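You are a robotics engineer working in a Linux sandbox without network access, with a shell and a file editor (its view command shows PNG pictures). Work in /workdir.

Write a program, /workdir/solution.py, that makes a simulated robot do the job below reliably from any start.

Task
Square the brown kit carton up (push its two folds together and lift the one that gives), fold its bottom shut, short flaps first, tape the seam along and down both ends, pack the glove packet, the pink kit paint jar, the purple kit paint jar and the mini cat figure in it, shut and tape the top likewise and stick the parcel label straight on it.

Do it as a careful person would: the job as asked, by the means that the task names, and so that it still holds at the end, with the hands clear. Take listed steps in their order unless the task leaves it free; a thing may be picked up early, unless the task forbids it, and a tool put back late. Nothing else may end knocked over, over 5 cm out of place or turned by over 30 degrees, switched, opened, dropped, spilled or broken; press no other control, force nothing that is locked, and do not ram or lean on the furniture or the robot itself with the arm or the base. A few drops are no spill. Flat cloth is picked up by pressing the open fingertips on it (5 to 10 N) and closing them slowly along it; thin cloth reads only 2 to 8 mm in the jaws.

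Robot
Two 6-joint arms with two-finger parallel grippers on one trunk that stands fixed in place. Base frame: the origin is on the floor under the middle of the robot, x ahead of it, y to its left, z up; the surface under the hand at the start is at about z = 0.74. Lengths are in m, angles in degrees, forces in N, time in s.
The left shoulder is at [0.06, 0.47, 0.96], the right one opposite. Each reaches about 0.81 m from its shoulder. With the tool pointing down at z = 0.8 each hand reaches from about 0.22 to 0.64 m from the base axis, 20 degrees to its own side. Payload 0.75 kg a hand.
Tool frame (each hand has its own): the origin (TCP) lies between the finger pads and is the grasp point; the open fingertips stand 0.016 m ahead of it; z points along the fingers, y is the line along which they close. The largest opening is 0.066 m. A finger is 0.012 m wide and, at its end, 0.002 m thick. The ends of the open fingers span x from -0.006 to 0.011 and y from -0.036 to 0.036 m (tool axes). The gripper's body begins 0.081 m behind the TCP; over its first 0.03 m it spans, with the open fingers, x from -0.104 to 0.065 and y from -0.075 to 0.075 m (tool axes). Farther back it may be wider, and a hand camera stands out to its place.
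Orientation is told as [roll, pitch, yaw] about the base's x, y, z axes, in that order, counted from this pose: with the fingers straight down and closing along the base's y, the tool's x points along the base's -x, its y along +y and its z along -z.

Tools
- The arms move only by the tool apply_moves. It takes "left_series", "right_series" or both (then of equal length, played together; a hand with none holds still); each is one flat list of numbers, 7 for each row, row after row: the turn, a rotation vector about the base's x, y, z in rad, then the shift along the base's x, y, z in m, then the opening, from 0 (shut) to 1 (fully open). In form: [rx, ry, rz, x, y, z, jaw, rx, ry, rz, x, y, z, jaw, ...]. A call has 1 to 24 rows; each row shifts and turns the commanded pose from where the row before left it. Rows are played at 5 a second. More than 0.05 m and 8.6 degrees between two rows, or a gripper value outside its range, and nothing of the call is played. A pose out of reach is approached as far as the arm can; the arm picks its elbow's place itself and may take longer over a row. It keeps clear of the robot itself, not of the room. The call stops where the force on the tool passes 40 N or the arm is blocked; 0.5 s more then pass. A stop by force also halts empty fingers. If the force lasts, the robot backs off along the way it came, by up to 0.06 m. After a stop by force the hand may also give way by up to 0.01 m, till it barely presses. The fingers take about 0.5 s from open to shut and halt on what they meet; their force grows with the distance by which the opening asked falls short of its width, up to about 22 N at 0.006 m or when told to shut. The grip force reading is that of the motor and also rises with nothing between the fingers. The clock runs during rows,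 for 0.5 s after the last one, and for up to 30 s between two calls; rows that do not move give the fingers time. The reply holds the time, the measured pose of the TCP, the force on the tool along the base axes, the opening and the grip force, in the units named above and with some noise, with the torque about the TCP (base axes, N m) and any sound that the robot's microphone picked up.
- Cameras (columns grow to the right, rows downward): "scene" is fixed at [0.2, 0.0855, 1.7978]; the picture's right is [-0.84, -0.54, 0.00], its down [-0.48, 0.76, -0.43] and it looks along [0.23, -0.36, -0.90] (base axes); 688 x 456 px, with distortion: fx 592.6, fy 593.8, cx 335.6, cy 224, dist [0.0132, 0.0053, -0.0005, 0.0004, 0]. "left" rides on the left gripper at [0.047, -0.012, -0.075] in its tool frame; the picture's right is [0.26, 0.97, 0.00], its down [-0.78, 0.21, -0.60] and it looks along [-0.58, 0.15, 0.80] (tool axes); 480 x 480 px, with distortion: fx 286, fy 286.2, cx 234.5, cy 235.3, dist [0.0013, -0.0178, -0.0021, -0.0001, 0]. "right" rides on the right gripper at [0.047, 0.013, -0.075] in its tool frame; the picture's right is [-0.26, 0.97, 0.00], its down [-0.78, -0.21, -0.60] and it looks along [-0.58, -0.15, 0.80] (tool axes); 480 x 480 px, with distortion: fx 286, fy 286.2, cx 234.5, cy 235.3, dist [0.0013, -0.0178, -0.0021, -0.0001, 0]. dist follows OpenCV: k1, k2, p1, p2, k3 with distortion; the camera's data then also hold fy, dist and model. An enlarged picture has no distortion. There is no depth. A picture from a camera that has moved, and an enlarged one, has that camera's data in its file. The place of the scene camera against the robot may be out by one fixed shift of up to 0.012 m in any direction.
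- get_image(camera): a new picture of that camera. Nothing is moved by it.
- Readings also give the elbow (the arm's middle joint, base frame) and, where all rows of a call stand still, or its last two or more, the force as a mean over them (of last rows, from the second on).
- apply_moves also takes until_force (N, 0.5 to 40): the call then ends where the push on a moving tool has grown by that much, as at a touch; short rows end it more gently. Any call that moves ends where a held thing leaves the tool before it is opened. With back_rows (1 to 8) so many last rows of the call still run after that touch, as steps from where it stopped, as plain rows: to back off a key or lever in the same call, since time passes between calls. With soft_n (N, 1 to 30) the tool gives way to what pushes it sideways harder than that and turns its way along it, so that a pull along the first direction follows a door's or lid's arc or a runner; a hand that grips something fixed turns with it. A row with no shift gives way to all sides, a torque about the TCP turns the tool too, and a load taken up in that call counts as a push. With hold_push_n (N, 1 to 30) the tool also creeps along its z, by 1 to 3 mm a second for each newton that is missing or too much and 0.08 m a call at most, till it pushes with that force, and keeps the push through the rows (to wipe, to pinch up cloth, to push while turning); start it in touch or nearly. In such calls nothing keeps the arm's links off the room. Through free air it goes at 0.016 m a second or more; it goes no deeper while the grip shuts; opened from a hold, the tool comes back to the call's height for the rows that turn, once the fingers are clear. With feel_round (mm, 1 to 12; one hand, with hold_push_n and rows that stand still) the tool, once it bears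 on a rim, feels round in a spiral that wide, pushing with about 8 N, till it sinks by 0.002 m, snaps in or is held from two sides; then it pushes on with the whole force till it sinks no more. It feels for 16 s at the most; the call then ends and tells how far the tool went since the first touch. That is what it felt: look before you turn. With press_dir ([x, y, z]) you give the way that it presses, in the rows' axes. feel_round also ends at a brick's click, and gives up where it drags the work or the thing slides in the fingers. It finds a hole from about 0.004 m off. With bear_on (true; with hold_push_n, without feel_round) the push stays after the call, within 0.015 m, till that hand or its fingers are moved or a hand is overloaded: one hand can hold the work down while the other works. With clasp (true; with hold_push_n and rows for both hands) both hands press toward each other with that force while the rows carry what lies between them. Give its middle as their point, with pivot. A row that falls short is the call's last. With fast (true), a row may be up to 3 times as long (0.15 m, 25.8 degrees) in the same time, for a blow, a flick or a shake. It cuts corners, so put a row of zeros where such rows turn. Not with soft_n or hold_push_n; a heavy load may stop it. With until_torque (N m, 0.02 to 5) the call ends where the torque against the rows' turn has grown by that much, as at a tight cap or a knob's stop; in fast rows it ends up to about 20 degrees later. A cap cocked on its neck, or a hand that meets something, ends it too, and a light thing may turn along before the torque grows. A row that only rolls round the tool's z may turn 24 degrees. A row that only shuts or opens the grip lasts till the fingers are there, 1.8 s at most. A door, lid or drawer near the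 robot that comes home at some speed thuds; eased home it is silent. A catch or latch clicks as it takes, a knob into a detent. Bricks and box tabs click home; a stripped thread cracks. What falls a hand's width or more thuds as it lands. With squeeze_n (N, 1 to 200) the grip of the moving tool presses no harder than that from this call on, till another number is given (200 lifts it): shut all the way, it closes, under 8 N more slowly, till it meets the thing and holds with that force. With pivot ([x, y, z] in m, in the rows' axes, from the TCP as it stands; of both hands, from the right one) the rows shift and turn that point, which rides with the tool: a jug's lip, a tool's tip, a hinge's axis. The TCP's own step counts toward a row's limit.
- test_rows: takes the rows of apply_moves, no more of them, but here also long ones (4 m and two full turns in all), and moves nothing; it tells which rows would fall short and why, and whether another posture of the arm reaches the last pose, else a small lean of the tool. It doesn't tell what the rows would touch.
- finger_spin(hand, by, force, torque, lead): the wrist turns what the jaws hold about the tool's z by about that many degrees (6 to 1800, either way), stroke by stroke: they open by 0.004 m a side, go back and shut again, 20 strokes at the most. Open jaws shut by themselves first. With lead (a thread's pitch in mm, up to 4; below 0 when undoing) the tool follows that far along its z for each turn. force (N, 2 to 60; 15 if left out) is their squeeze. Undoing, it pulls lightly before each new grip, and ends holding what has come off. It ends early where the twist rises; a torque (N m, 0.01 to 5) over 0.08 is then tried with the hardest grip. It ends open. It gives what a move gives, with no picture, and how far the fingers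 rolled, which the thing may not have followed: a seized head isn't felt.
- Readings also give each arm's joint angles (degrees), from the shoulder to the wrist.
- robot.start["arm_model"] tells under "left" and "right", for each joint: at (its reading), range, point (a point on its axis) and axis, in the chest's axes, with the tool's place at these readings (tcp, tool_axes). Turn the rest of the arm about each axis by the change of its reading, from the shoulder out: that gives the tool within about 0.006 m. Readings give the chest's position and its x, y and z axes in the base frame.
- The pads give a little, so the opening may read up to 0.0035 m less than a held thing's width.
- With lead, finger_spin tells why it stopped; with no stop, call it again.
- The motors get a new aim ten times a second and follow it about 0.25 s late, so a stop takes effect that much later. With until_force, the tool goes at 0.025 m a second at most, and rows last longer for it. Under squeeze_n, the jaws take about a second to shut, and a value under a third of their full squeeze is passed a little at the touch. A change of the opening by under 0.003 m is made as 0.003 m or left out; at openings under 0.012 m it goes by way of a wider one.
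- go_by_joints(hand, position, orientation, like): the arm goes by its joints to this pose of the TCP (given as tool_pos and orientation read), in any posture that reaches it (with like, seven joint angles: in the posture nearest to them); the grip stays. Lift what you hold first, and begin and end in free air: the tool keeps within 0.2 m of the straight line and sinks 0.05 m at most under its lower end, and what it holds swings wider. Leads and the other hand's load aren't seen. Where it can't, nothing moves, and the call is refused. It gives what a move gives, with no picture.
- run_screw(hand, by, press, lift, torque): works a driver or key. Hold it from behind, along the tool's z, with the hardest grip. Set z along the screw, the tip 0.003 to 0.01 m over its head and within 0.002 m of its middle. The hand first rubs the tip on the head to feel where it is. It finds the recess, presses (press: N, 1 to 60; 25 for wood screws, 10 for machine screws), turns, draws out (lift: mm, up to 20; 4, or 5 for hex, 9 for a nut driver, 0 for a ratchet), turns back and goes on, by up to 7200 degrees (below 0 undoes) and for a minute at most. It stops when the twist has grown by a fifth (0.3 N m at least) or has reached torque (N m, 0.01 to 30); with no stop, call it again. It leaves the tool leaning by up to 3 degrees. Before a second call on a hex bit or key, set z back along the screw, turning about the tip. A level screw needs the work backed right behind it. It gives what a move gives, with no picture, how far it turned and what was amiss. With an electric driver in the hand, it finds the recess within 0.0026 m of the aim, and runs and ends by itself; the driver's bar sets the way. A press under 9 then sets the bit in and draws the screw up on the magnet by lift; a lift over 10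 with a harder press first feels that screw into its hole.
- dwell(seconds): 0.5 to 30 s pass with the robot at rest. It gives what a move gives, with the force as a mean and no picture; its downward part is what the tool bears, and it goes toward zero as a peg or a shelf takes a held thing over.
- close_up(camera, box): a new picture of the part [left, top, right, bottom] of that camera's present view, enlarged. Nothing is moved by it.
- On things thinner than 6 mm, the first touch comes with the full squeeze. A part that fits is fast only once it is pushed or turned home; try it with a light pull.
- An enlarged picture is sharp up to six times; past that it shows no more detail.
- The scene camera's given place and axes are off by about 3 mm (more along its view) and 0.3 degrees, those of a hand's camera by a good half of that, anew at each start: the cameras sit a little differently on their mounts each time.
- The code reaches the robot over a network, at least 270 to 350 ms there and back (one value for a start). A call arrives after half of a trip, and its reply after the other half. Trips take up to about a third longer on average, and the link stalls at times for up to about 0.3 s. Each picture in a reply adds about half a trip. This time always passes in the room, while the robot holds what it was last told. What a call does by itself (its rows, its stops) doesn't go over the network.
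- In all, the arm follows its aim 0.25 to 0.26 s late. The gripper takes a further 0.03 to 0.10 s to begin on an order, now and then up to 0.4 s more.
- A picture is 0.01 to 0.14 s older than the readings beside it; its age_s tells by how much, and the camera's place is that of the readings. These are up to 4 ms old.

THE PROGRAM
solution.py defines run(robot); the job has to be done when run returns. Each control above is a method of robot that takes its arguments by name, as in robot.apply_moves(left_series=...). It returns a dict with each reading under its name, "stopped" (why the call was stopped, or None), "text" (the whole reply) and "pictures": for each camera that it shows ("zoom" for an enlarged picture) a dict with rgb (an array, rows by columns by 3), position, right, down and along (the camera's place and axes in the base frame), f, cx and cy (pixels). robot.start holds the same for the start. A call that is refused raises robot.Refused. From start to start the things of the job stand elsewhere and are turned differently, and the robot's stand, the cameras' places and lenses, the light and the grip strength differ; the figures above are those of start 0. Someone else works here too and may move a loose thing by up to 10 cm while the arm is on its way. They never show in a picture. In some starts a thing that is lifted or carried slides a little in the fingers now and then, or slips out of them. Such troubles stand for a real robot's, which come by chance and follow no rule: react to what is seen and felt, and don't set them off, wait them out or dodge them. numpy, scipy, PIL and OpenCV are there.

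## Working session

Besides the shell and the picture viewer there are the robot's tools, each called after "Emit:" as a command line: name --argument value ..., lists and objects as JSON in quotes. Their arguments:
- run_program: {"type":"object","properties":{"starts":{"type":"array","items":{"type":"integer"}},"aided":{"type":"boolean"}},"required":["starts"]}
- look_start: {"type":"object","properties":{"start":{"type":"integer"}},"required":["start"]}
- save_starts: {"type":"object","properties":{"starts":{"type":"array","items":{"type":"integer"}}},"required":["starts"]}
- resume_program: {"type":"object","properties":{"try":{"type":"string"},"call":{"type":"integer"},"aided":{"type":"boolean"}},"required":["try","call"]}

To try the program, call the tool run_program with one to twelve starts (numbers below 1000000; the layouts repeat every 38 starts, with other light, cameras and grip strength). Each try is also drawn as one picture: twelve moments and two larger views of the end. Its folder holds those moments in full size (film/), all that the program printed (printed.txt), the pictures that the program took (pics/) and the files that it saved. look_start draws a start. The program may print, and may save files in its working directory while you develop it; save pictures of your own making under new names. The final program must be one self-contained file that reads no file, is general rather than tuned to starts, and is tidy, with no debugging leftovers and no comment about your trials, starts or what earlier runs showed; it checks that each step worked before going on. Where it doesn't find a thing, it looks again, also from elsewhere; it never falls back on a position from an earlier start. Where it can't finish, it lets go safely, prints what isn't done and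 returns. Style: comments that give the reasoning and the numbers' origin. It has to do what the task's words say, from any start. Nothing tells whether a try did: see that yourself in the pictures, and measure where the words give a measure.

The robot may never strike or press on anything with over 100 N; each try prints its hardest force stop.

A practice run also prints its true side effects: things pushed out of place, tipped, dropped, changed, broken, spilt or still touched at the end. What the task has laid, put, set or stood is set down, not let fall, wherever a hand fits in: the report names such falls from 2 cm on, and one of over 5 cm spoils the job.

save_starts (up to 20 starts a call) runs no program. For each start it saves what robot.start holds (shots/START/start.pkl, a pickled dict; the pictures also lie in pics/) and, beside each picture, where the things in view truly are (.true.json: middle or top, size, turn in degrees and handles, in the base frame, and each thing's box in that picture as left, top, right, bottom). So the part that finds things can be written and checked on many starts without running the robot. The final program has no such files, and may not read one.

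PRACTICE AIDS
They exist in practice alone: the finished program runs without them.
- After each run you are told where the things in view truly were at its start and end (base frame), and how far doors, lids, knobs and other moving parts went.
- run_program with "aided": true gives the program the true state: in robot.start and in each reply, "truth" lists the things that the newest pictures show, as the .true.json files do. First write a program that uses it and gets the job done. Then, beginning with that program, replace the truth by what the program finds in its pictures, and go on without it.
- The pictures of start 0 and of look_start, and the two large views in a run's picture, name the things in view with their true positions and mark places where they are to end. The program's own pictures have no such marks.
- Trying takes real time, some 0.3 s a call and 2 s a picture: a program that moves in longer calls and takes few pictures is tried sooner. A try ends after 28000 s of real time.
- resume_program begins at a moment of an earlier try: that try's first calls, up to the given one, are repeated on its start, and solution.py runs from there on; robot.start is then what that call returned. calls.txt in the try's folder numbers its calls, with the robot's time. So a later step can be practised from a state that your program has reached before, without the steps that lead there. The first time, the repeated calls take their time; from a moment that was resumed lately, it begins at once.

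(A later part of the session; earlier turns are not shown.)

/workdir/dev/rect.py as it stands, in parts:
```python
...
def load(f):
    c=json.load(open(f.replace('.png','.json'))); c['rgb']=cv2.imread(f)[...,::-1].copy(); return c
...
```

```bash
cd /workdir; cat src/x_dev.py; cat dev/cal1.py; cat dev/dry.py; cat dev/lib.py; ls dev exp
```

```text
import pickle,warnings,base64,itertools
TOPCLASS=[c for c in list(globals().values()) if isinstance(c,type) and issubclass(c,Body)][-1]
warnings.simplefilter('ignore')
V=vec
KEEP=('things','gun_home','extra','eye','label','places')
def r3(v,n=3): return np.round(np.asarray(v,float),n).tolist() if n else np.round(v).astype(int).tolist()
def log(*a):
    with open('log.txt','a') as f: print(*a,file=f)
def rpy(p,o): return pose(p,Rotation.from_euler('xyz',o,degrees=True).as_matrix()@DOWN)
class Bot(TOPCLASS):
    def __init__(s,robot,state=None):
        Body.__init__(s,robot); s.n=0; s.truth={}; s.mem={}; s.shots=[]
        if state:
            for h in HANDS:
                s.arms[h].__dict__.update(state['arms'][h])
                if s.arms[h].base.shape!=(4,4): s.arms[h].base=np.eye(4)
                s.arms[h].__dict__.setdefault('load',np.zeros((0,3)))
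            s.n,s.truth,s.mem=state['n'],state['truth'],state['mem']; s.__dict__.update(state.get('own',{}))
            if 'box' in state: s.box=Box(None); s.box.__dict__.update(state['box'])
        else: s.mem['cam']={k:v for k,v in robot.start['pictures']['scene'].items() if k!='rgb'}
        s.note(robot.start)
    def watch(s):
        log(s.n,'L',r3(s.left.lag*1e3,0),'R',r3(s.right.lag*1e3,0),' '.join(f"{''.join(w[0] for w in k.split()[:2])}={t['now']:.0f}" for k,t in sorted(s.truth.items()) if 'now' in t and t['n']==s.n and (s.mem.get('end','bottom') in k or k=='left wall')))
    def rate(s,*a,**k):
        s.found=TOPCLASS.rate(s,*a,**k); return s.found
    def best(s,side,make,*a,**k):
        o=TOPCLASS.best(s,side,make,*a,**k); log(s.n,'best',side,o,r3(s.found[0]),r3(s.arms[side].joints_for(make(*o)[0]),0)); return o
    def trace(s,*a,**k):
        s.tr=True; r=TOPCLASS.trace(s,*a,**k); s.tr=False; return r
    def move(s,*a,**k):
        r=TOPCLASS.move(s,*a,**k)
        if getattr(s,'tr',0) and s.mem.get('verbose',1): s.watch()
        return r
    def jump(s,side,q):
        r=TOPCLASS.jump(s,side,q); log(s.n,'jump',side,r3(q,0),r); return r
    def usecal(s):
        for h in HANDS: s.arms[h].__dict__.update(CAL[h])
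    def note(s,r):
        seen=set()
        for t in r.get('truth',[]):
            k=t['name'].replace('brown kit carton ','')
            while k in seen: k+='2'
            seen.add(k); s.truth[k]=dict(t,n=s.n)
    def ck(s,name):
        pickle.dump(dict(arms={h:s.arms[h].__dict__ for h in HANDS},n=s.n,truth=s.truth,mem=s.mem,own={k:v for k,v in s.__dict__.items() if k in KEEP},**(dict(box=s.box.__dict__) if s.box else {})),open(f'ck_{name}.pkl','wb')); log('CK',name,s.n)
    def call(s,name,**k):
        r=Body.call(s,name,**k); s.n+=1; s.note(r); s.last=r
        extra=[l for l in r['text'].split('\n') if l and not l.startswith(('left_','right_','chest','t:','taken')) and 'joints allow' not in l and 'of its own' not in l and 'so far' not in l and 'heard' not in l and l!=r['stopped']]
        if extra or r['stopped']: log(s.n,name,'!!',r['stopped'],extra)
        for c,p in (r.get('pictures') or {}).items():
            pickle.dump(dict(pic=p,cam=k.get('camera'),q={h:s.arms[h].q for h in HANDS},w={h:s.arms[h].width for h in HANDS},read={h:s.arms[h].read_pose for h in HANDS},truth=r.get('truth'),tag=getattr(s,'tag','')),open(f'shot_{s.n:03d}.pkl','wb'))
        return r
    def say(s,tag,hands=HANDS):
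        for h in hands:
            a=s.arms[h]; log(s.n,tag,h[0],r3(a.tcp[:3,3]),'lag',r3(a.lag*1e3,0),r3(np.degrees(turn_between(a.goal,a.tcp)),0),'F',r3(a.force,0),'w',a.width,'q',r3(a.q,0))
    def angles(s,tag=''):
        log(s.n,tag,' '.join(f"{''.join(w[0] for w in k.split()[:2]) if 'flap' in k else k.split()[0]}={t['now']:.1f}" for k,t in sorted(s.truth.items()) if 'now' in t and t['n']==s.n),[(t['centre'],t['yaw'],t['tilt']) for k,t in s.truth.items() if k=='brown kit carton' and t['n']==s.n])
    def pic(s,cam): return s.call('get_image',camera=cam)['pictures'][cam]
    def zoom(s,cam,box): return s.call('close_up',camera=cam,box=[int(b) for b in box])['pictures']['zoom']
    def look(s,P,r=0.2):
        c=s.mem['cam']; d=np.array(P)-c['position']; z=d@c['along']; u=c['cx']+c['f']*(d@c['right'])/z; v=c['cy']+c['f']*(d@c['down'])/z; k=c['f']*r/z
        return s.zoom('scene',[max(0,u-k*1.3),max(0,v-k),min(687,u+k*1.3),min(455,v+k)])
    def go(s,h,T,jaw=None,**k): return s.move({h:T},jaws=None if jaw is None else {h:jaw},**k)
    def by(s,h,d,**k): return s.go(h,shifted(s.arms[h].goal,d),**k)
    def jgo(s,jaws=None,**T):
        q={h:s.arms[h].joints_for(t) if t.shape==(4,4) else t for h,t in T.items()}
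        for h in q: assert q[h] is not None,(h,T[h])
        for h in q: s.swing(h,[q[h]],jaws=jaws)
    def touch(s,h,step=0.004,n=10,d=-Z):
        a=s.arms[h]; l0=a.lag@d
        for i in range(n):
            s.by(h,d*step)
            if l0-a.lag@d>0.0065: break
        s.say('touch',[h]); s.by(h,-d*(l0-a.lag@d-0.003))
def view_pose(h,c,target,up):
    sg=1 if h=='right' else -1
    al=unit([-0.58,-0.15*sg,0.80]); ri=unit([-0.26*sg,0.97,0]); ri=unit(ri-al*(al@ri)); dn=np.cross(al,ri)
    a=unit(np.array(target,float)-c); d=unit(np.array(up,float)-a*(a@np.array(up,float))); r=np.cross(d,a)
    R=np.column_stack([r,d,a])@np.column_stack([ri,dn,al]).T
    return pose(np.array(c)-R@V(0.047,0.013*sg,-0.075),R)
def gun_frame(c,yaw):
    R=rot(Z,yaw); return pose(V(c[0],c[1],0.769)+R@V(0.0365,0.009,0),R)
def gun_at(roller,s,phi):
    s=unit(s); h=s*cos(phi)+Z*sin(phi); w=np.cross(Z,s)
    R=np.column_stack([-h,np.cross(w,-h),w]); return pose(np.array(roller)-R@ROLLER,R)
def true_box(b):
    """x: left wall->right wall, y: toward the front wall, z: bottom->top; origin: middle of the body"""
    N={'brown kit carton':('centre',(0,0.07675,0))}
    for w,p in (('front',(0,0.075)),('back',(0,-0.075)),('left',(-0.11,0)),('right',(0.11,0))):
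        h=0.051 if w in ('front','back') else 0.047
        N[w+' top flap']=('pivot',(*p,h)); N[w+' bottom flap']=('pivot',(*p,-h))
        if w!='front': N[w+' wall']=('centre',(p[0]*1.016,p[1]*1.023,0))
    A,B=zip(*[(v[1],b.truth[k][v[0]]) for k,v in N.items() if k in b.truth and b.truth[k]['n']==b.n]); A,B=np.array(A),np.array(B)
    R=Rotation.align_vectors(B-B.mean(0),A-A.mean(0))[0].as_matrix()
    return pose(B.mean(0)-R@A.mean(0),R)
def hand(tip,z,y,c=(0.003,0,0.016)):
    T=tool(tip,z,y); return shifted(T,-T[:3,:3]@V(*c))
def sbox(b,tag=''):
    B=true_box(b); log(b.n,tag,'box',r3(B[:3,3]),'x',r3(B[:3,0],2),'z',r3(B[:3,2],2)); return B
def flap_tip(b,name,th,r=0.06,along=0,out=0.0):
    """point on the outer face of a flap that stands up, at angle th"""
    t=b.truth[name]; a=unit(V(*t['axis'])*V(1,1,0)); inward=np.cross(a,Z)
    return V(*t['pivot'])+a*along+r*(Z*cos(th)+inward*sin(th))+(0.0035+out)*(Z*sin(th)-inward*cos(th))
GRIP=tool(V(-0.085,-0.0245,-0.008),X*sin(31)-Z*cos(31),Y)
def take_gun(b):
    t=b.truth['red tape gun']; G=gun_frame(t['centre'],t['yaw'])@GRIP
    b.jgo(right=shifted(G,0.13*Z),jaws=dict(right=0.05)); b.go('right',shifted(G,0.06*Z)); b.settle('right'); b.go('right',G,speed=0.06); b.grip('right',0,rest=3,squeeze_n=200); b.say('gun',['right']); b.by('right',0.15*Z)
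def gun_err(b,tag=''):
    t=b.truth['red tape gun']; P=b.right.tcp@inv(GRIP)
    log(b.n,tag,'gun err(gun frame)',r3(1e3*(at(inv(P),V(*t['centre']))+V(0.0365,0.009,0)),0),'handle',r3(1e3*at(inv(P),V(*t['handles'][0])),0),t['n']==b.n,'lag',r3(b.right.lag*1e3,0),r3(np.degrees(turn_between(b.right.goal,b.right.tcp)),0),'w',b.right.width)
def lean(tip,h,a,yh,K=np.eye(4),c=(0.003,0,0.016)):
    R=K[:3,:3]; z=-(Z*cos(a)+rot(Z,h)@X*sin(a)); return hand(tip,R@z,R@rot(Z,yh)@X,c)
DRY=False
def true_rim(b,name='front bottom flap',side='left'):
    if DRY: return pose(V(0.41,-0.16,0.917),rot(Z,155))
    t=b.truth[name]; a=unit(V(*t['axis'])*V(1,1,0)); inward=np.cross(a,Z); y=inward if side=='left' else -inward
    if t['n']!=b.n: log('stale',name,t['n'],b.n)
    return pose(V(*t['pivot'])+0.075*inward,np.column_stack([np.cross(y,Z),y,Z]))
P=itertools.product
def rim2(b,dry,end='bottom'):
    if DRY: return dry
    g={w:b.truth[f'{w} {end} flap'] for w in ('front','back','left','right') if b.truth.get(f'{w} {end} flap',{}).get('n')==b.n}
    def inward(w): return np.cross(unit(V(*g[w]['axis'])*V(1,1,0)),Z)
    c=[(V(*g[u]['pivot'])+V(*g[w]['pivot']))/2+Z*dz for u,w,dz in (('front','back',0),('left','right',0.004)) if u in g and w in g]
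    if not c: c=[V(*g[w]['pivot'])+inward(w)*(0.075 if w in ('front','back') else 0.11)+Z*(0 if w in ('front','back') else 0.004) for w in g]
    L=[w for w in ('front','back') if w in g]
    x=np.cross(inward(L[0]),Z) if L else inward(list(g)[0])
    if x[1]-x[0]<0: x=-x
    K=pose(np.mean(c,0),rot(Z,heading(x))); log('rim',r3(K[:3,3]),round(heading(x)),list(g)); return K
def Wf(b):
    def W(tag): log(tag,'L',r3(b.left.lag*1e3,0),'R',r3(b.right.lag*1e3,0)); b.angles()
    return W
def flapF(b,name):
    t=b.truth[name]; a=unit(V(*t['axis'])); p=V(*t['pivot']); z=V(*t['centre'])-p; z=rot(a,2.6)@unit(z-a*(a@z))
    return pose(p,np.column_stack([a,np.cross(z,a),z]))
def rel(b,h,name):
    if not DRY: log('   tip on',name,r3(at(inv(flapF(b,name))@b.arms[h].tcp,V(0.003,0,0.016))*1e3,0),'F',r3(b.arms[h].force,0))
def gun_points():
    a=np.linspace(0,360,28,endpoint=False); ring=np.column_stack([cos(a),sin(a),0*a])
    P_=[ring*0.054+Z*w for w in (-0.029,0,0.029)]+[ROLLER+ring[::3]*0.012+Z*w for w in (-0.029,0,0.029)]
    P_+=[np.linspace((-0.06,v,w),(-0.187,v,w),10) for v in (-0.035,-0.012) for w in (-0.015,0.015)]
    P_+=[np.linspace((0.04,-0.01,w),(0.094,-0.033,w),5) for w in (-0.029,0.029)]
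    return np.vstack(P_)
exec(open('/workdir/dev/lib.py').read())
import glob,time,sys
run=sys.argv[1]; start=int(run.split('start')[1])
st=pickle.load(open(f'shots/{start}/start.pkl','rb'))
arms={h:Arm(h,st) for h in HANDS}
mount={h:inv(arms[h].read_pose)@camera_pose(st['pictures'][h]) for h in HANDS}
S=[pickle.load(open(f,'rb')) for f in sorted(glob.glob(f'{run}/shot_*.pkl'))]
views=[]
for s in S[1:]:
    v=View(s['pic'])
    if s['cam'] in HANDS:
        h=v.side=s['cam']; T=v.given@inv(mount[h]); v.q=ik(h,T,s['q'][h])
        for f in finger_points(s['w'][h]): v.hide(at(T,f))
    v.im=v.rgb[...,0]-v.rgb[...,2]; views.append(v)
def edges(d):
    E=[]; zl=lambda e:0.007+e*0.035; zb=0.0122
    for sg in (-1,1):
        a,b_,g=0.123+d[0]/1e3,0.127+d[1]/1e3,0.004+d[2]/1e3
        L=[(0.15-g,0.055,zl(.146)),(0.15-g,a,zl(.146)),(g,a,zl(0)),(g,0.055,zl(0))]
        B=[(0.37-g,0.057,zb),(0.37-g,b_,zb),(0.15+g,b_,zb),(0.15+g,0.057,zb)]
        for P in (L,B):
            P=[V(x,sg*y,z) for x,y,z in P][::sg]; E+=list(zip(P,P[1:]))
    return E
N0=edge_points(edges(np.zeros(3))); dN=[]
def pts(d):
    out=[]
    for (a,b),(a0,b0) in zip(edges(d),edges(np.zeros(3))):
        n=max(2,int(norm(b0-a0)/0.008)); out+=list(a+np.outer((np.arange(n)+.5)/n,b-a))
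    return np.array(out)
sig=np.r_[30,30,10, 8,8,8,.3,.3,.3, np.tile(np.r_[.7,.4,.4,2.5,1.5,2.5, 3,3,3,.15,.15,.15, 1.5,1.5,2,.2,.2,.2],2), 2,2,2]
O=V(0.474,0.005,TABLE)
def cam(v,p):
    if v.side is None: return nudge(p[3:9],v.given[:3,3])@v.given
    k=9+18*HANDS.index(v.side); return nudge(p[k+6:k+12],SHOULDER[v.side])@fk(v.side,v.q+p[k:k+6])@mount[v.side]@nudge(p[k+12:k+18])
def cart(p): return pose(O+V(p[0],p[1],0)/1e3,rot(Z,-90+p[2]))
p=np.zeros(len(sig)); t0=time.time()
for reach in (30,20,8,4,3):
    M=[]
    for v in views:
        v.T=cam(v,p); P=pts(p[-3:]); PP=at(cart(p),np.stack([P,P+N0[:,1]-N0[:,0]],1)); M.append(find_steps(v,v.im,PP,reach,12))
    def res(p,split=False):
        P=at(cart(p),pts(p[-3:])); r=[((v.pixels(P[m[0]],cam(v,p))-m[1][m[0]])*m[2][m[0]]).sum(1) for v,m in zip(views,M)]
        if split: return r
        r=np.concatenate(r); c=reach/5; return np.r_[np.sign(r)*c*np.sqrt(np.log1p((r/c)**2))/2,p/sig]
    p=least_squares(res,p,x_scale=sig,max_nfev=8).x
    print(reach,[(len(r),round(float(np.median(np.abs(r))),2)) for r in res(p,1)],round(time.time()-t0,1))
print('carton',p[:3],'dims',p[-3:],'\nscene',p[3:9])
for i,h in enumerate(HANDS): print(h,p[9+18*i:15+18*i],p[15+18*i:21+18*i],p[21+18*i:27+18*i])
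def tp(h,q,p): k=9+18*HANDS.index(h); return nudge(p[k+6:k+12],SHOULDER[h])@fk(h,q+p[k:k+6])
for h,q in (('left',V(37,52,72,44,42,-83)),('left',V(40,54,66,27,47,24)),('right',V(3,34,105,25,43,-106)),('right',V(8,34,104,8,42,-88))): print(h,(at(tp(h,q,p),[0,0,.016])-at(fk(h,q),[0,0,.016]))*1e3)
ims=[]
for v,m in zip(views,M):
    im=np.clip(v.rgb[...,::-1]*(0.5+0.5*v.free[...,None])+(1-v.free[...,None])*V(60,0,0),0,255).astype(np.uint8).copy()
    for a,b_ in edges(p[-3:]): cv2.line(im,*[tuple((v.pixels(at(cart(p),x))*16).astype(int).tolist()) for x in (a,b_)],(0,255,0),1,cv2.LINE_AA,4)
    for x in m[1][m[0]]: cv2.circle(im,tuple(x.round().astype(int).tolist()),1,(0,0,255),-1)
    ims.append(cv2.resize(im,(480,480)))
cv2.imwrite('v/a.png',np.vstack([np.hstack(ims[0:3]),np.hstack([ims[4],ims[5],ims[8]])]))
pickle.dump({h:dict(zero=p[9+18*i:15+18*i],base=cart(0*p)@inv(cart(p))@nudge(np.r_[p[15+18*i:21+18*i]],SHOULDER[h])) for i,h in enumerate(HANDS)},open(f'dev/cal{start}.pkl','wb'))
"""dry.py start: runs solution.py against a kinematic stand-in (no physics) to catch code errors and unreachable poses"""
import sys,os,pickle,json,numpy as np
from scipy.spatial.transform import Rotation as Rot
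s=int(sys.argv[1]); st=pickle.load(open(f'/workdir/shots/{s}/start.pkl','rb'))
T={}
for c in ('scene','left','right'):
    for t in json.load(open(f'/workdir/shots/{s}/pics/000_{c}.true.json'))['things']: T[t['name']+str(t.get('centre'))]=t
st['truth']=list(T.values())
K=G={}; exec(compile(open('/workdir/solution.py').read(),'solution.py','exec'),G)
if G.get('STATE'): st['truth']=[dict(t,name=k) for k,t in G['STATE']['truth'].items()]
G['DRY']=True
K['FRICTION'][:]=0; K['SAG'][:]=0
class Robot:
    class Refused(Exception): pass
    def __init__(s):
        s.start=st; s.rd=dict(st); s.n=0; s.bad=0; s.rows=0
        s.cmd={h:K['rpy'](s.rd[h+'_tool_pos'],s.rd[h+'_orientation']) for h in ('left','right')}
        if G.get('STATE'):
            for h,a in G['STATE']['arms'].items(): s.rd[h+'_joint angles']=np.insert(a['q'],2,0); s.put(h,a['sent'])
    def put(s,h,T):
        q0=np.delete(s.rd[h+'_joint angles'],2); q=K['ik'](h,T); s.cmd[h]=T
        if q is None or np.abs(q-q0).max()>25 or abs(q[4])<10:
            s.bad+=1
            if s.bad<12: print('call',s.n,h,'BAD',K['r3'](T[:3,3]),'from',K['r3'](q0,0),'to',None if q is None else K['r3'](q,0))
        if q is not None: s.rd[h+'_joint angles']=list(np.insert(q,2,0))
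        s.rd[h+'_tool_pos']=list(T[:3,3]); s.rd[h+'_orientation']=Rot.from_matrix(T[:3,:3]@K['DOWN'].T).as_euler('xyz',degrees=True)
    def reply(s): s.n+=1; return dict(s.rd,text='',stopped=None,pictures=dict(st['pictures'],zoom=st['pictures']['scene']),truth=st['truth'])
    def apply_moves(s,left_series=None,right_series=None,**k):
        s.rows+=len(left_series or right_series)//7
        for h,r in (('left',left_series),('right',right_series)):
            for row in np.reshape(r or [],(-1,7)):
                assert np.linalg.norm(row[:3])<=np.radians(8.6) and np.linalg.norm(row[3:6])<=0.05
                s.put(h,K['pose'](s.cmd[h][:3,3]+row[3:6],Rot.from_rotvec(row[:3]).as_matrix()@s.cmd[h][:3,:3])); s.rd[h+'_grip_width']=row[6]*0.066
        return dict(s.reply(),pictures={})
    def go_by_joints(s,hand,position,orientation,like=None):
        if like: s.rd[hand+'_joint angles']=like
        s.put(hand,K['rpy'](position,orientation)); return dict(s.reply(),pictures={})
    def __getattr__(s,n): return lambda **k:s.reply()
os.makedirs('/tmp/dry',exist_ok=True); os.chdir('/tmp/dry'); open('log.txt','w').close()
r=Robot(); G['run'](r); print('dry ok',r.n,'calls',r.rows,'rows',r.bad,'bad')
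import glob as _g
for _f in sorted(_g.glob('/workdir/src/[a-x]_*.py')): exec(compile(open(_f).read(),_f,'exec'))
np.set_printoptions(precision=3,suppress=True,linewidth=170)
dev:
cal1.py
cal35.pkl
design.py
dry.py
fit1.py
fit2.py
hm.py
last.sh
layouts.py
lib.py
mk.py
mont.py
rect.py
rel.py
s1.py
s2.py
s3.py
s4.py
s5.py

exp:
aid.py
e1.py
e10.py
e11.py
e12.py
e13.py
e14.py
e15.py
e16.py
e17.py
e18.py
e19.py
e2.py
e20.py
e21.py
e22.py
e23.py
e24.py
e25.py
e26.py
e27.py
e28.py
e29.py
e3.py
e30.py
e31.py
e32.py
e33.py
e34.py
e35.py
e36.py
e37.py
e38.py
e39.py
e4.py
e40.py
e41.py
e42.py
e43.py
e5.py
e6.py
e7.py
e8.py
e9.py
```

```bash
cd /workdir; for f in 13 14 15 35 36 37 41; do echo "# e$f"; cat exp/e$f.py; done
```

```text
# e13
def run(robot):
    b=Bot(robot,STATE); b.usecal()
    yaw=-90; e=rot(Z,yaw)@X; t=np.cross(Z,e); O=V(0.474,-0.105,TABLE)-0.11*e; C=O+0.185*e
    def P(a,z,c=0): return O+a*e+z*Z+c*t
    def W(tag): b.say(tag,['right']); log('    ',r3(b.left.force,0),r3(b.left.lag*1e3,0),r3(b.left.tcp[:3,3]-L[:3,3],4)); b.angles()
    def hand(tip,z,y,c):
        T=tool(tip,z,y); return shifted(T,-T[:3,:3]@V(*c))
    L=hand(P(0.12,0.0,-0.127),-Z+0.36*e+0.25*t,t,(0.008,0,0.016)); R=hand(P(0.385,0.0,-0.012),-Z-0.25*e,-t,(0.008,0,0.016))
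    b.jump('left',shifted(L,0.06*Z-0.012*t)); b.jump('right',shifted(R,0.1*Z)); b.grip('left',0)
    b.move({'left':shifted(L,0.007*Z-0.012*t),'right':shifted(R,0.012*Z)}); b.settle(*HANDS); b.say('settled')
    b.by('left',t*0.018,speed=0.02); W('edge'); b.pic('left')
    b.by('left',-Z*0.018,speed=0.03); W('pin'); b.touch('right'); b.pic('left'); b.ck('pin')
    b.by('right',-e*0.010,speed=0.03); W('push')
    for a in range(5):
        ok=b.by('right',Z*0.007-e*0.004,speed=0.03); W(f'a{a}'); b.ck(f'a{a}')
    b.look(C)
# e14
def run(robot):
    b=Bot(robot,STATE)
    yaw=-88; e=rot(Z,yaw)@X; t=np.cross(Z,e); O=V(0.487,-0.108,TABLE)-0.11*e; C=O+0.185*e
    def W(tag): b.angles(tag+str(r3(b.right.lag*1e3,0))+str(r3(b.right.force,0)))
    def hand(tip,z,y,c):
        T=tool(tip,z,y); return shifted(T,-T[:3,:3]@V(*c))
    def R(th,out=0): 
        n=e*sin(th)-Z*cos(th)
        return hand(O+0.22*e+0.0035*Z+0.13*(e*cos(th)+Z*sin(th))+(0.0035+out)*n+0.01*t,-Z-0.3*e,-e,(0.003,0,0.016))
    b.go('right',shifted(R(60,0.02),0.05*Z+0.02*e),jaw=0); b.go('right',R(60,0.015))
    def to(*ths):
        b.go('right',[R(th) for th in ths],speed=0.07); W(f'th{ths[-1]}')
    to(70,80,90); to(100,110,120); to(130); to(110,100,90,80,70); b.look(C); to(80,90,100,110,120,130,140); to(120,100,90,80,70); to(80,90,100,110,120,130,140,150); b.look(C); to(130,110,100,90,80,70)
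    b.ck('sq'); b.look(C); b.pic('scene')
# e15
def run(robot):
    b=Bot(robot,STATE)
    def W(tag): b.say(tag,['right']); b.angles(); return sbox(b)
    b.look((0.45,-0.05,0.8),0.3); B=sbox(b)
    if B[2,3]<0.8: B=pose(V(0.503,-0.049,0.823),np.column_stack([rot(Z,-96)@X,-Z,rot(Z,-6)@X]))
    e,f,t=B[:3,:3].T
    b.by('left',V(-0.03,0,0.05)); b.by('left',V(0,0.1,0.15)); b.jgo(left=tool((0.3,0.3,1.0),-Z,Y))
    b.by('right',V(-0.02,-0.08,0.12))
    tip=V(0.435,-0.052,0.905)
    G=hand(tip,t-0.5*e,-Z); log([r3(q,0) for q in postures('right',G)])
    b.right.aim=V(63,36,113,-133,66,68); b.jump('right',shifted(G,-0.07*t+0.12*Z)); b.grip('right',0.045); b.go('right',shifted(G,-0.07*t)); b.settle('right'); b.go('right',G); b.settle('right'); b.grip('right',0,rest=3); W('pinch'); b.ck('pinch')
    H=inv(B)@G
    B1=shifted(B,V(-0.08,-0.15,0.12))
    B2=pose(V(0.40,-0.2,0.93),np.column_stack([-Y,-X,-Z]))
    b.go('right',B1@H); W('up'); b.look(B1[:3,3],0.3); b.go('right',B2@H); W('vertical'); b.look(B2[:3,3],0.3); b.ck('air')
    b.by('right',-Z*0.064,speed=0.04); W('down'); b.grip('right',0.04,rest=3); W('open'); b.by('right',Z*0.07+V(0,-0.03,0)); W('away'); b.look(B2[:3,3],0.3); b.ck('stand')
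# e35
def run(robot):
    b=Bot(robot,STATE); C=V(0.39,-0.1,0.9); W=Wf(b); a=b.right
    D=0.078
    def hold(B,side,p,sg,off=0):
        out=SIDES[side][0]
        return B@fingers(out*(WIDTH/2+BOARD+off),-out*cos(p)-Z*sin(p),sg*X)
    def where(z,dry):
        if DRY: return dry
        b.look(C,0.25); T=true_box(b); x=T[:3,0]*np.sign(-T[0,0]); B=pose((T[0,3],T[1,3],z),rot(Z,heading(x))); log('where',r3(B[:3,3]),round(heading(x)),'zdir',r3(T[:3,2],2),r3(T[2,3])); return B
    B0=where(0.917-D,pose((0.435,-0.06,0.917-D),rot(Z,168))); B1=pose((0.39,-0.14,0.917-D),rot(Z,178)); sg={'left':1,'right':-1}; SQ=-0.015
    b.move({s:[hold(B0,s,35,sg[s],0.02),hold(B0,s,35,sg[s],SQ),hold(B1,s,35,sg[s],SQ),hold(B1,s,35,sg[s],0.03)] for s in HANDS},speed=0.05); b.watch()
    B0=where(0.917-D,B1); PI=12
    b.move({s:hold(B0,s,PI,sg[s],0.012) for s in HANDS},jaws=dict(left=0.06,right=0.06)); b.settle(*HANDS)
    SQ=-0.018
    b.move({s:hold(B0,s,PI,sg[s],SQ) for s in HANDS},speed=0.04); b.watch(); b.ck('clasp')
    mid=pose((0.40,-0.13,0.92),rot(Z,178)); B1=pose((0.39,-0.12,0.8455-0.102+D),rot(Z,178)@rot(Y,180))
    S=[(shifted(B0,0.02*Z),PI)]+[(mid@pose(R=rot(Y,f)),PI*cos(f)) for f in range(0,181,15)]+[(shifted(B1,0.02*Z),-PI),(B1,-PI)]
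    for i,j in ((0,2),(2,5),(5,8),(8,11),(11,14),(14,15),(15,16)):
        b.move({s:[hold(B,s,p,sg[s],SQ) for B,p in S[i:j]] for s in HANDS},speed=0.08,turn=25); b.watch()
        if not DRY:
            T=true_box(b); e=inv(S[j-1][0])@T; log('   box in plan',r3(e[:3,3]*1e3,0),r3(e[:3,0],2),r3(e[:3,2],2))
        if i in (2,5,11): b.look(C,0.25)
    b.move({s:hold(shifted(B1,-0.005*Z),s,-PI,sg[s],SQ) for s in HANDS},speed=0.03); b.watch()
    b.move({s:hold(B1,s,-PI,sg[s],0.03) for s in HANDS},speed=0.04); where(0.8455,B1); b.angles(); b.ck('upright')
# e36
def run(robot):
    b=Bot(robot,STATE); a=b.left
    b.look(V(0.5,0.1,0.8),0.3)
    t=b.truth['parcel label']; log(t); log(b.truth['label feeder'])
    K=rim2(b,pose((0.435,-0.06,0.917),rot(Z,168))); b.box=Box(K); b.box.flaps.update(near=90,far=90,left=90,right=90)
    d=rot(Z,t['yaw']+90)@X; E=V(*t['centre'])-0.057*d
    F=b.truth['label feeder']
    obs=[(pose(F['centre'],rot(Z,F['yaw'])),F['size'])]+[(pose(u['centre'],rot(Z,u['yaw'])),u['size']) for k,u in b.truth.items() if 'jar' in k or 'cat' in k or 'glove' in k]
    log([(k,u['centre']) for k,u in b.truth.items() if 'jar' in k or 'cat' in k or 'glove' in k])
    def path(tilt,yaw,sg):
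        z=rot(Z,yaw)@d*cos(tilt)-Z*sin(tilt)
        T=fingers(E+0.016*d,z,sg*Z); return [shifted(T,-0.05*z),T]
    o=b.best('left',path,P((20,30),(0,),(1,-1)),obs+b.box.parts(),0.02)
    A,T=path(*o)
    b.travel('left',A,obs+b.box.parts(),0.025); b.settle('left'); b.pic('left')
    b.go('left',T,speed=0.04); b.settle('left'); b.say('at',['left']); b.pic('left'); b.look(E,0.08); b.ck('prelabel')
    b.grip('left',0,rest=3); b.pic('left'); b.say('shut',['left']); log(b.truth['parcel label'])
    for k in range(3):
        b.by('left',-0.02*d+0.02*Z,speed=0.04); b.say('peel',['left']); b.look(E,0.1); log(b.truth['parcel label'])
    b.by('left',0.08*Z); b.pic('left'); b.look(a.tcp[:3,3]+0.04*d,0.1); log(b.truth['parcel label']); b.say('up',['left']); b.ck('label')
# e37
def run(robot):
    b=Bot(robot,STATE); a=b.left
    K=pose((0.403,-0.095,0.917),rot(Z,153)); R=K[:3,:3]; b.box=Box(K); b.box.flaps.update(near=90,far=90,left=90,right=90)
    top=BOARD; y=-0.037; far=V(-0.057,y,top)
    def lab(tag,pic=True):
        b.look(at(K,(0,y,0)),0.11); t=b.truth['parcel label']; log(tag,'label',r3(1e3*at(inv(K),V(*t['centre'])),0),t['yaw'],t['tilt'],t['foot_top_z'],'L',r3(R.T@b.left.lag*1e3,0),'R',r3(R.T@b.right.lag*1e3,0))
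    def L(a,tilt,r=0.096,up=0,back=0): return K@fingers(far+V(r*cos(a)+back,0,r*sin(a)+0.003+up),-X*cos(tilt)-Z*sin(tilt),Z)
    def Rt(x,yy,lean,aside,turn,off=0): return K@fingers((x,yy,top+off),-(Z+Y*tan(lean)-X*tan(aside)),rot(Z,turn)@X)
    b.travel('left',L(32,20,up=0.04),b.around(),0); b.settle('left'); lab('above')
    b.go('left',L(32,20,0.094),speed=0.04); lab('touch')
    b.move({'left':[L(20,22,0.095),L(10,24),L(1,26)]},speed=0.03); lab('laid')
    o=b.best('right',lambda *o:[Rt(-0.02,y,*o,0.03),Rt(-0.02,y,*o)],P((10,25,35),(0,15,30),range(0,360,45)),b.around(HANDS),0)
    b.travel('right',Rt(-0.02,y,*o,0.03),b.around(),0); b.settle('right'); b.go('right',Rt(-0.02,y,*o,-0.008),speed=0.04); lab('press'); b.ck('pressed')
    b.grip('left',0.012,rest=2); lab('open')
    b.go('left',L(1,26,up=0.007,back=0.012),speed=0.02); lab('back1')
    b.go('left',L(1,26,up=0.007,back=0.03),speed=0.02); lab('back2')
    b.go('left',L(1,26,up=0.03,back=0.09)); lab('back3')
    b.go('right',Rt(-0.02,y,*o,0.01),speed=0.04); b.go('right',Rt(0.045,y,*o,0.02)); lab('off'); b.go('right',Rt(0.045,y,*o,-0.008),speed=0.04); b.go('right',Rt(0.045,y,*o,0.05)); b.by('right',-0.1*Y); lab('end'); log(b.truth['parcel label']); b.ck('stuck')
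# e41
def run(robot):
    b=Aid(robot,STATE)
    b.move({'right':shifted(b.right.goal,0.03*Z)})
    b.pin([vec(x,-0.079,0.002) for x in (0,0.02)],(30,),(0,180),['left']); b.say('pin')
    b.fold_short({'right':'far'},last=152); b.find_box(); b.fold_short({'right':'near'},last=152); b.find_box(); b.inbox(); b.shift('left',0.08*Z); b.ck('shorts')
    b.fold_long(); b.find_box(); b.ck('long')
    b.take_gun(); b.hold_seam(); b.find_box(); b.ck('held')
```

```bash
cd /workdir; ls -lt --time-style=full-iso exp | awk '{print $7,$9}' | cut -c1-8,19- | tr '\n' ' '; echo; grep -l "0.105" exp/*.py; for r in 031 032 033 034 035 036 037; do ls runs/${r}*/ | tr '\n' ' ' | cut -c1-200; echo; done
```

```text
  16:58:34 e42.py 16:58:34 aid.py 16:31:55 e43.py 16:19:24 e41.py 16:10:52 e40.py 16:06:24 e39.py 16:02:15 e38.py 15:52:50 e37.py 15:51:00 e36.py 15:40:16 e35.py 15:37:11 e34.py 15:33:45 e33.py 15:23:32 e32.py 15:21:03 e31.py 15:12:08 e30.py 15:05:04 e29.py 15:02:21 e28.py 14:59:54 e27.py 14:56:56 e26.py 14:50:31 e25.py 14:45:13 e24.py 14:42:20 e23.py 14:39:26 e22.py 14:35:02 e21.py 14:30:55 e20.py 14:12:20 e19.py 14:05:55 e18.py 13:52:33 e17.py 13:49:46 e16.py 13:48:27 e15.py 13:32:40 e14.py 13:05:38 e13.py 13:00:56 e12.py 12:56:44 e10.py 12:53:56 e11.py 12:49:59 e9.py 12:44:50 e8.py 12:20:19 e7.py 12:17:53 e6.py 12:15:29 e5.py 12:13:53 e4.py 12:11:37 e3.py 12:10:01 e2.py 12:08:05 e1.py 
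exp/e10.py
exp/e11.py
exp/e12.py
exp/e13.py
exp/e16.py
exp/e17.py
exp/e30.py
exp/e6.py
exp/e7.py
exp/e8.py
exp/e9.py
calls.txt ck_th30.pkl ck_th40.pkl ck_th50.pkl ck_th60.pkl ck_th70.pkl film film.png log.txt pics printed.txt shot_062.pkl shot_082.pkl shot_083.pkl shot_084.pkl solution.py 

calls.txt ck_back.pkl ck_t120.pkl ck_t90.pkl film film.png log.txt pics printed.txt shot_078.pkl shot_085.pkl shot_089.pkl shot_093.pkl shot_098.pkl shot_099.pkl shot_100.pkl solution.py 

calls.txt film film.png pics printed.txt shot_078.pkl solution.py 

calls.txt ck_back.pkl ck_t120.pkl ck_t90.pkl film film.png log.txt pics printed.txt shot_078.pkl shot_083.pkl shot_087.pkl shot_091.pkl shot_096.pkl shot_097.pkl shot_098.pkl solution.py 

calls.txt film film.png log.txt pics printed.txt shot_091.pkl shot_105.pkl solution.py 

calls.txt ck_free.pkl film film.png log.txt pics printed.txt shot_091.pkl shot_092.pkl shot_097.pkl shot_099.pkl shot_100.pkl solution.py 

calls.txt ck_sq.pkl film film.png log.txt pics printed.txt shot_105.pkl shot_109.pkl shot_111.pkl shot_112.pkl solution.py 
```

```bash
cd /workdir; cat dev/layouts.py | head -30; python3 - <<'E'
import json
for t in json.load(open('shots/35/pics/000_scene.true.json'))['things']:
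    print(t['name'],{k:v for k,v in t.items() if k in('centre','size','yaw','pivot','axis','now','top')})
E
```

```text
exec(open('/workdir/dev/lib.py').read())
import json
def things(s):
    T={}
    for c in ('scene','left','right'):
        for t in json.load(open(f'/workdir/shots/{s}/pics/000_{c}.true.json'))['things']: T[t['name']+str(t.get('centre'))]=t
    return list(T.values())
if __name__=='__main__':
    S=215; tiles=[]
    for s in range(38):
        im=np.full((150,330,3),255,np.uint8)
        px=lambda p:(int((0.7-p[1])*S),int((0.85-p[0])*S))
        def rect(c,yaw,a,b,col,th=1):
            R=rot(Z,yaw); cv2.polylines(im,[np.array([px(V(c[0],c[1],0)+R@V(i*a/2,j*b/2,0)) for i,j in ((1,1),(1,-1),(-1,-1),(-1,1))])],True,col,th)
        cv2.line(im,px((0.25,1)),px((0.25,-1)),(180,180,180)); cv2.line(im,px((0.25,0)),px((0.85,0)),(220,220,220))
        for sh in SHOULDER.values(): cv2.circle(im,px(sh),int(0.585*S),(200,230,200))
        for t in things(s):
            n,c=t['name'],t.get('centre')
            if n=='brown kit carton': e=rot(Z,t['yaw'])@X; rect(V(*c)+0.075*e,t['yaw'],0.37,0.25,(30,90,160),2)
            elif 'jar' in n: cv2.circle(im,px(c),5,(200,0,200),-1)
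            elif 'cat' in n: rect(c,t['yaw'],0.048,0.031,(0,0,0),2)
            elif 'glove' in n: rect(c,t['yaw'],0.09,0.048,(220,80,0),2)
            elif 'feeder' in n: rect(c,t['yaw'],0.12,0.118,(60,60,60),2)
            elif n=='parcel label': rect(c,t['yaw'],0.076,0.114,(0,170,0))
            elif 'gun' in n: rect(c,t['yaw'],0.3,0.125,(0,0,255))
        cv2.putText(im,str(s),(2,14),0,0.5,(0,0,0)); cv2.rectangle(im,(0,0),(329,149),(0,0,0)); tiles.append(im)
    tiles+=[tiles[0]*0]*2
    cv2.imwrite('/workdir/v/a.png',np.vstack([np.hstack(tiles[i:i+5]) for i in range(0,40,5)]))
brown kit carton {'centre': [0.474, -0.105, 0.742], 'size': [0.22, 0.101, 0.004], 'yaw': -90.0}
glove packet {'centre': [0.44, 0.348, 0.753], 'size': [0.09, 0.048, 0.026], 'yaw': 91.0}
brown kit carton inside {'top': [0.429, -0.105, 0.818], 'size': [0.208, 0.138], 'yaw': -90.0}
kit paint jar {'centre': [0.566, 0.042, 0.765], 'size': [0.048, 0.048, 0.05], 'yaw': 7.0}
kit paint jar {'centre': [0.497, 0.235, 0.765], 'size': [0.048, 0.048, 0.05], 'yaw': 35.0}
mini cat figure {'centre': [0.352, 0.304, 0.778], 'size': [0.048, 0.031, 0.077], 'yaw': -99.0}
parcel label {'centre': [0.594, 0.195, 0.815], 'size': [0.076, 0.114, 0.0], 'yaw': -90.0}
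brown kit carton left bottom flap {'centre': [0.389, -0.07, 0.748], 'axis': [0.0, -1.0, 0.03], 'pivot': [0.427, -0.07, 0.748], 'now': 0.0}
brown kit carton front bottom flap {'centre': [0.385, -0.105, 0.742], 'axis': [0.0, 1.0, 0.0], 'pivot': [0.423, -0.105, 0.742], 'now': 0.0}
label feeder {'centre': [0.62, 0.195, 0.777], 'size': [0.12, 0.118, 0.075], 'yaw': -90.0}
brown kit carton back bottom flap {'centre': [0.385, -0.255, 0.751], 'axis': [0.0, -1.0, 0.0], 'pivot': [0.423, -0.255, 0.751], 'now': 0.0}
brown kit carton left wall {'centre': [0.474, -0.07, 0.748], 'axis': [-1.0, 0.0, 0.0], 'pivot': [0.474, -0.145, 0.749], 'now': 2.0}
brown kit carton back wall {'centre': [0.474, -0.255, 0.751], 'axis': [-1.0, 0.0, 0.0], 'pivot': [0.474, -0.365, 0.749], 'now': 178.0}
brown kit carton left top flap {'centre': [0.559, -0.07, 0.748], 'axis': [0.0, 1.0, -0.03], 'pivot': [0.521, -0.07, 0.748], 'now': 0.0}
```

```bash
cd /workdir; for r in 031 034 037; do echo "# $r"; sed -n '/^def run/,$p' runs/${r}*/solution.py | cut -c1-420; done; echo; for r in 029 030 031 037; do echo "# log $r"; cut -c1-170 runs/${r}*/log.txt | tail -12; done; sed -n '/^def run/,$p' runs/030*/solution.py | cut -c1-420
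```

```text
# 031
def run(robot):
    b=Bot(robot,STATE)
    yaw=-90; e=rot(Z,yaw)@X; t=np.cross(Z,e); O=V(0.484,-0.108,TABLE)-0.11*e; C=O+0.185*e
    def W(tag): b.angles(tag+str(r3(b.right.lag*1e3,0))+str(r3(b.right.force,0)))
    b.look(C)
    for a in range(7):
        ok=b.by('right',-Z*0.007+e*0.0015,speed=0.03); W(f'd{a}')
    for a in range(7):
        ok=b.by('right',Z*0.007-e*0.0015,speed=0.03); W(f'u{a}')
    G=b.right.goal
    arc=lambda th:0.15*(e*cos(th)+Z*sin(th))
    for th in range(30,71,10):
        b.go('right',shifted(G,arc(th)-arc(21)),speed=0.05); W(f'th{th}'); b.ck(f'th{th}')
    b.look(C); b.pic('left'); b.pic('right')
# 034
def run(robot):
    b=Bot(robot,STATE)
    yaw=-89; e=rot(Z,yaw)@X; t=np.cross(Z,e); O=V(0.485,-0.106,TABLE)-0.11*e; C=O+0.185*e
    def W(tag): b.angles(tag+str(r3(b.right.lag*1e3,0))+str(r3(b.right.force,0)))
    b.look(C)
    c=V(0.006,-0.002,0.016); tip=at(b.left.tcp,c)
    L=tool(tip,-Z+1.0*t+0.4*e,t); L=shifted(L,-L[:3,:3]@c)
    b.go('left',shifted(L,-0.017*Z+0.002*t),turn=15); b.say('pin'); W('repin')
    G=b.right.goal
    arc=lambda th:0.15*(e*cos(th)+Z*sin(th))
    def to(*ths):
        b.go('right',[shifted(G,arc(th)-arc(29)) for th in ths],speed=0.07); W(f'th{ths[-1]}')
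    to(40,50); to(60,70); to(80,90); b.ck('t90'); b.look(C)
    to(80,70); to(60,50); to(40,30); b.look(C)
    to(40,50,60,70,80,90); to(100,110); to(120); b.ck('t120'); b.look(C); to(110,100); to(90,80); to(70,60); to(50,40); b.ck('back')
    b.look(C); b.pic('left'); b.pic('right')
# 037
def run(robot):
    b=Bot(robot,STATE)
    yaw=-88; e=rot(Z,yaw)@X; t=np.cross(Z,e); O=V(0.487,-0.108,TABLE)-0.11*e; C=O+0.185*e
    def W(tag): b.angles(tag+str(r3(b.right.lag*1e3,0))+str(r3(b.right.force,0)))
    def hand(tip,z,y,c):
        T=tool(tip,z,y); return shifted(T,-T[:3,:3]@V(*c))
    def R(th,out=0): 
        n=e*sin(th)-Z*cos(th)
        return hand(O+0.22*e+0.0035*Z+0.13*(e*cos(th)+Z*sin(th))+(0.0035+out)*n+0.01*t,-Z-0.3*e,-e,(0.003,0,0.016))
    b.go('right',shifted(R(60,0.02),0.05*Z+0.02*e),jaw=0); b.go('right',R(60,0.015))
    def to(*ths):
        b.go('right',[R(th) for th in ths],speed=0.07); W(f'th{ths[-1]}')
    to(70,80,90); to(100,110,120); to(130); to(110,100,90,80,70); b.look(C); to(80,90,100,110,120,130,140); to(120,100,90,80,70); to(80,90,100,110,120,130,140,150); b.look(C); to(130,110,100,90,80,70)
    b.ck('sq'); b.look(C); b.pic('scene')

# log 029
55 a3 r [0.38, -0.348, 0.798] lag [0, -9, -6] [-1, 0, -1] F [4, -8, -14] w 0.0659 q [4, 21, 127, 50, 45, -44]
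     [-6, 8, 17] [5, -9, 18] [0.3539, -0.1258, 0.7641]
55  bb=-7 bt=0 back=177 fb=-8 lb=8 left=3 rb=7 rt=-0 right=3 [([0.482, -0.111, 0.749], -90.0, 3)]
CK a3 55
56 a4 r [0.381, -0.347, 0.805] lag [1, -10, -6] [-1, 0, -1] F [2, -10, -15] w 0.0659 q [4, 20, 127, 49, 46, -42]
     [-6, 10, 18] [5, -9, 20] [0.3541, -0.1261, 0.7662]
56  bb=-7 bt=0 back=177 fb=-9 lb=9 left=3 rb=7 rt=-0 right=3 [([0.482, -0.111, 0.75], -90.0, 3)]
CK a4 56
57 a5 r [0.384, -0.346, 0.814] lag [4, -10, -4] [-1, 0, -1] F [6, -10, -14] w 0.0659 q [4, 19, 126, 48, 46, -41]
     [-6, 12, 20] [6, -9, 22] [0.3555, -0.1258, 0.7684]
57  bb=-8 bt=0 back=177 fb=-10 lb=10 left=3 rb=8 rt=-0 right=3 [([0.483, -0.109, 0.753], -89.0, 4)]
CK a5 57
# log 030
59 a4 r [0.38, -0.341, 0.81] lag [0, -3, -1] [0, 0, 0] F [2, -4, -8] w 0.0659 q [4, 20, 127, 50, 46, -42]
     [0, 1, 9] [2, -6, 16] [0.3477, -0.1232, 0.7597]
59  bb=-1 bt=0 back=165 fb=-0 ft=0 lb=0 left=15 rb=2 rt=-0 right=15 []
CK a4 59
60 a5 r [0.381, -0.339, 0.816] lag [1, -3, -2] [0, 0, 0] F [-1, -4, -8] w 0.0659 q [5, 19, 126, 48, 47, -40]
     [-1, 2, 10] [2, -6, 16] [0.3479, -0.1233, 0.7598]
60  bb=-1 bt=0 back=162 fb=-0 ft=0 lb=0 left=18 rb=2 rt=-0 right=18 []
CK a5 60
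61 a6 r [0.381, -0.336, 0.824] lag [1, -2, -1] [-1, 0, 0] F [1, -2, -7] w 0.0659 q [5, 17, 126, 47, 47, -39]
     [-1, 2, 9] [2, -6, 16] [0.3479, -0.1233, 0.7598]
61  bb=-1 bt=0 back=159 fb=-1 ft=0 lb=0 left=21 rb=2 rt=-0 right=21 []
CK a6 61
# log 031
75 u5[-2, -1, -2][0, -2, -8] bb=-1.1 bt=0.0 back=162.0 fb=-1.1 lb=0.4 left=18.0 rb=2.1 rt=-0.0 right=18.0 [([0.484, -0.107, 0.742], -89.0, 0)]
76 u6[-1, -1, -1][-1, -2, -8] bb=-1.1 bt=0.0 back=159.3 fb=-1.9 lb=0.4 left=20.7 rb=2.3 rt=-0.0 right=20.7 [([0.485, -0.107, 0.742], -89.0, 1)]
77 th30[0, -1, -1][-1, -1, -8] bb=-1.1 bt=0.0 back=150.9 fb=-2.8 lb=0.4 left=29.1 rb=2.8 rt=-0.0 right=29.1 [([0.485, -0.106, 0.743], -89.0, 1)]
CK th30 77
78 th40[0, -1, -1][1, -1, -9] bb=-1.1 bt=0.0 back=140.8 fb=-2.8 lb=0.4 left=39.2 rb=3.6 rt=-0.0 right=39.2 [([0.485, -0.106, 0.743], -89.0, 1)]
CK th40 78
79 th50[0, -3, -2][0, -2, -8] bb=-1.1 bt=0.0 back=131.8 fb=-2.7 lb=0.7 left=48.2 rb=4.6 rt=-0.0 right=48.2 [([0.485, -0.106, 0.743], -89.0, 1)]
CK th50 79
80 th60[1, -6, -4][2, -7, -8] bb=-2.6 bt=0.0 back=124.7 fb=-2.7 lb=8.3 left=55.3 rb=8.1 rt=-0.0 right=55.3 [([0.485, -0.106, 0.743], -89.0, 1)]
CK th60 80
81 th70[10, -21, -5][4, -21, -5] bb=-2.6 bt=0.0 back=123.4 fb=-4.2 lb=11.4 left=56.6 rb=8.5 rt=-0.0 right=56.6 [([0.487, -0.102, 0.746], -87.0, 2)]
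CK th70 81
# log 037
101 th90[1, 0, 3][-10, -5, 0] bb=-4.3 bt=0.1 back=89.0 fb=-11.8 ft=2.5 lb=0.4 lt=0.7 rb=0.6 rt=0.0 right=91.0 [([0.487, -0.108, 0.748], -88.0, 4)]
102 th120[3, -1, 4][-7, -6, 1] bb=-4.3 bt=0.1 back=59.7 fb=-11.7 ft=2.5 lb=0.4 lt=0.7 rb=0.6 rt=0.0 right=120.3 [([0.487, -0.108, 0.748], -88.0, 4)]
103 th130[3, -1, 3][-10, -8, 2] bb=-4.3 bt=0.1 back=49.2 fb=-11.7 ft=2.5 lb=0.4 lt=1.6 rb=0.6 rt=0.0 right=130.8 [([0.487, -0.108, 0.748], -88.0, 4)]
104 th70[0, 1, 0][11, 4, -2] bb=-4.3 bt=0.1 back=104.6 fb=-10.0 ft=2.3 lb=0.4 lt=1.4 rb=0.6 rt=0.0 right=75.4 [([0.487, -0.108, 0.747], -88.0, 4)]
106 th140[5, -5, 11][-12, -13, 8] bb=-4.3 bt=0.1 back=45.0 fb=-9.2 ft=4.0 lb=0.4 rb=0.6 rt=-1.0 right=135.0 [([0.489, -0.105, 0.745], -87.0, 4)]
107 th70[0, 1, -1][11, 4, -2] bb=-4.3 bt=0.1 back=97.3 fb=-9.2 lb=0.4 left=82.7 rb=0.6 rt=-1.0 right=82.7 [([0.489, -0.104, 0.746], -87.0, 4)]
108 th150[5, -2, 9][-8, -9, 3] bb=-4.3 bt=0.1 back=52.5 fb=-7.3 ft=2.4 lt=2.6 left=127.5 rb=0.6 rt=-1.0 right=127.5 [([0.499, -0.046, 0.748], -96.0, 3)]
110 th70[-1, 2, -1][10, 4, -2] bb=-4.3 bt=0.1 back=97.3 fb=-9.8 ft=2.1 lb=0.4 lt=1.3 rb=0.6 rt=-1.0 right=82.7 [([0.5, -0.039, 0.747], -96.0, 4)]
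CK sq 110
def run(robot):
    b=Bot(robot,STATE)
    yaw=-90; e=rot(Z,yaw)@X; t=np.cross(Z,e); O=V(0.482,-0.111,TABLE)-0.11*e; C=O+0.185*e
    def P(a,z,c=0): return O+a*e+z*Z+c*t
    def W(tag): b.say(tag,['right']); log('    ',r3(b.left.force,0),r3(b.left.lag*1e3,0),r3(b.left.tcp[:3,3],4)); b.angles()
    b.pic('right')
    tip=at(b.left.tcp,V(0.008,0,0.016))
    T=turned(b.left.tcp,e,22,tip); log(r3(T[:3,2]))
    b.go('left',shifted(T,b.left.goal[:3,3]-b.left.tcp[:3,3]+0.003*t),turn=15); W('lean'); b.pic('left')
    for a in range(7):
        ok=b.by('right',Z*0.007-e*0.0015,speed=0.03); W(f'a{a}'); b.ck(f'a{a}')
    b.look(C); b.pic('left'); b.pic('right')
```

```bash
cd /workdir; python3 dev/layouts.py
```

```text
(no output)
```

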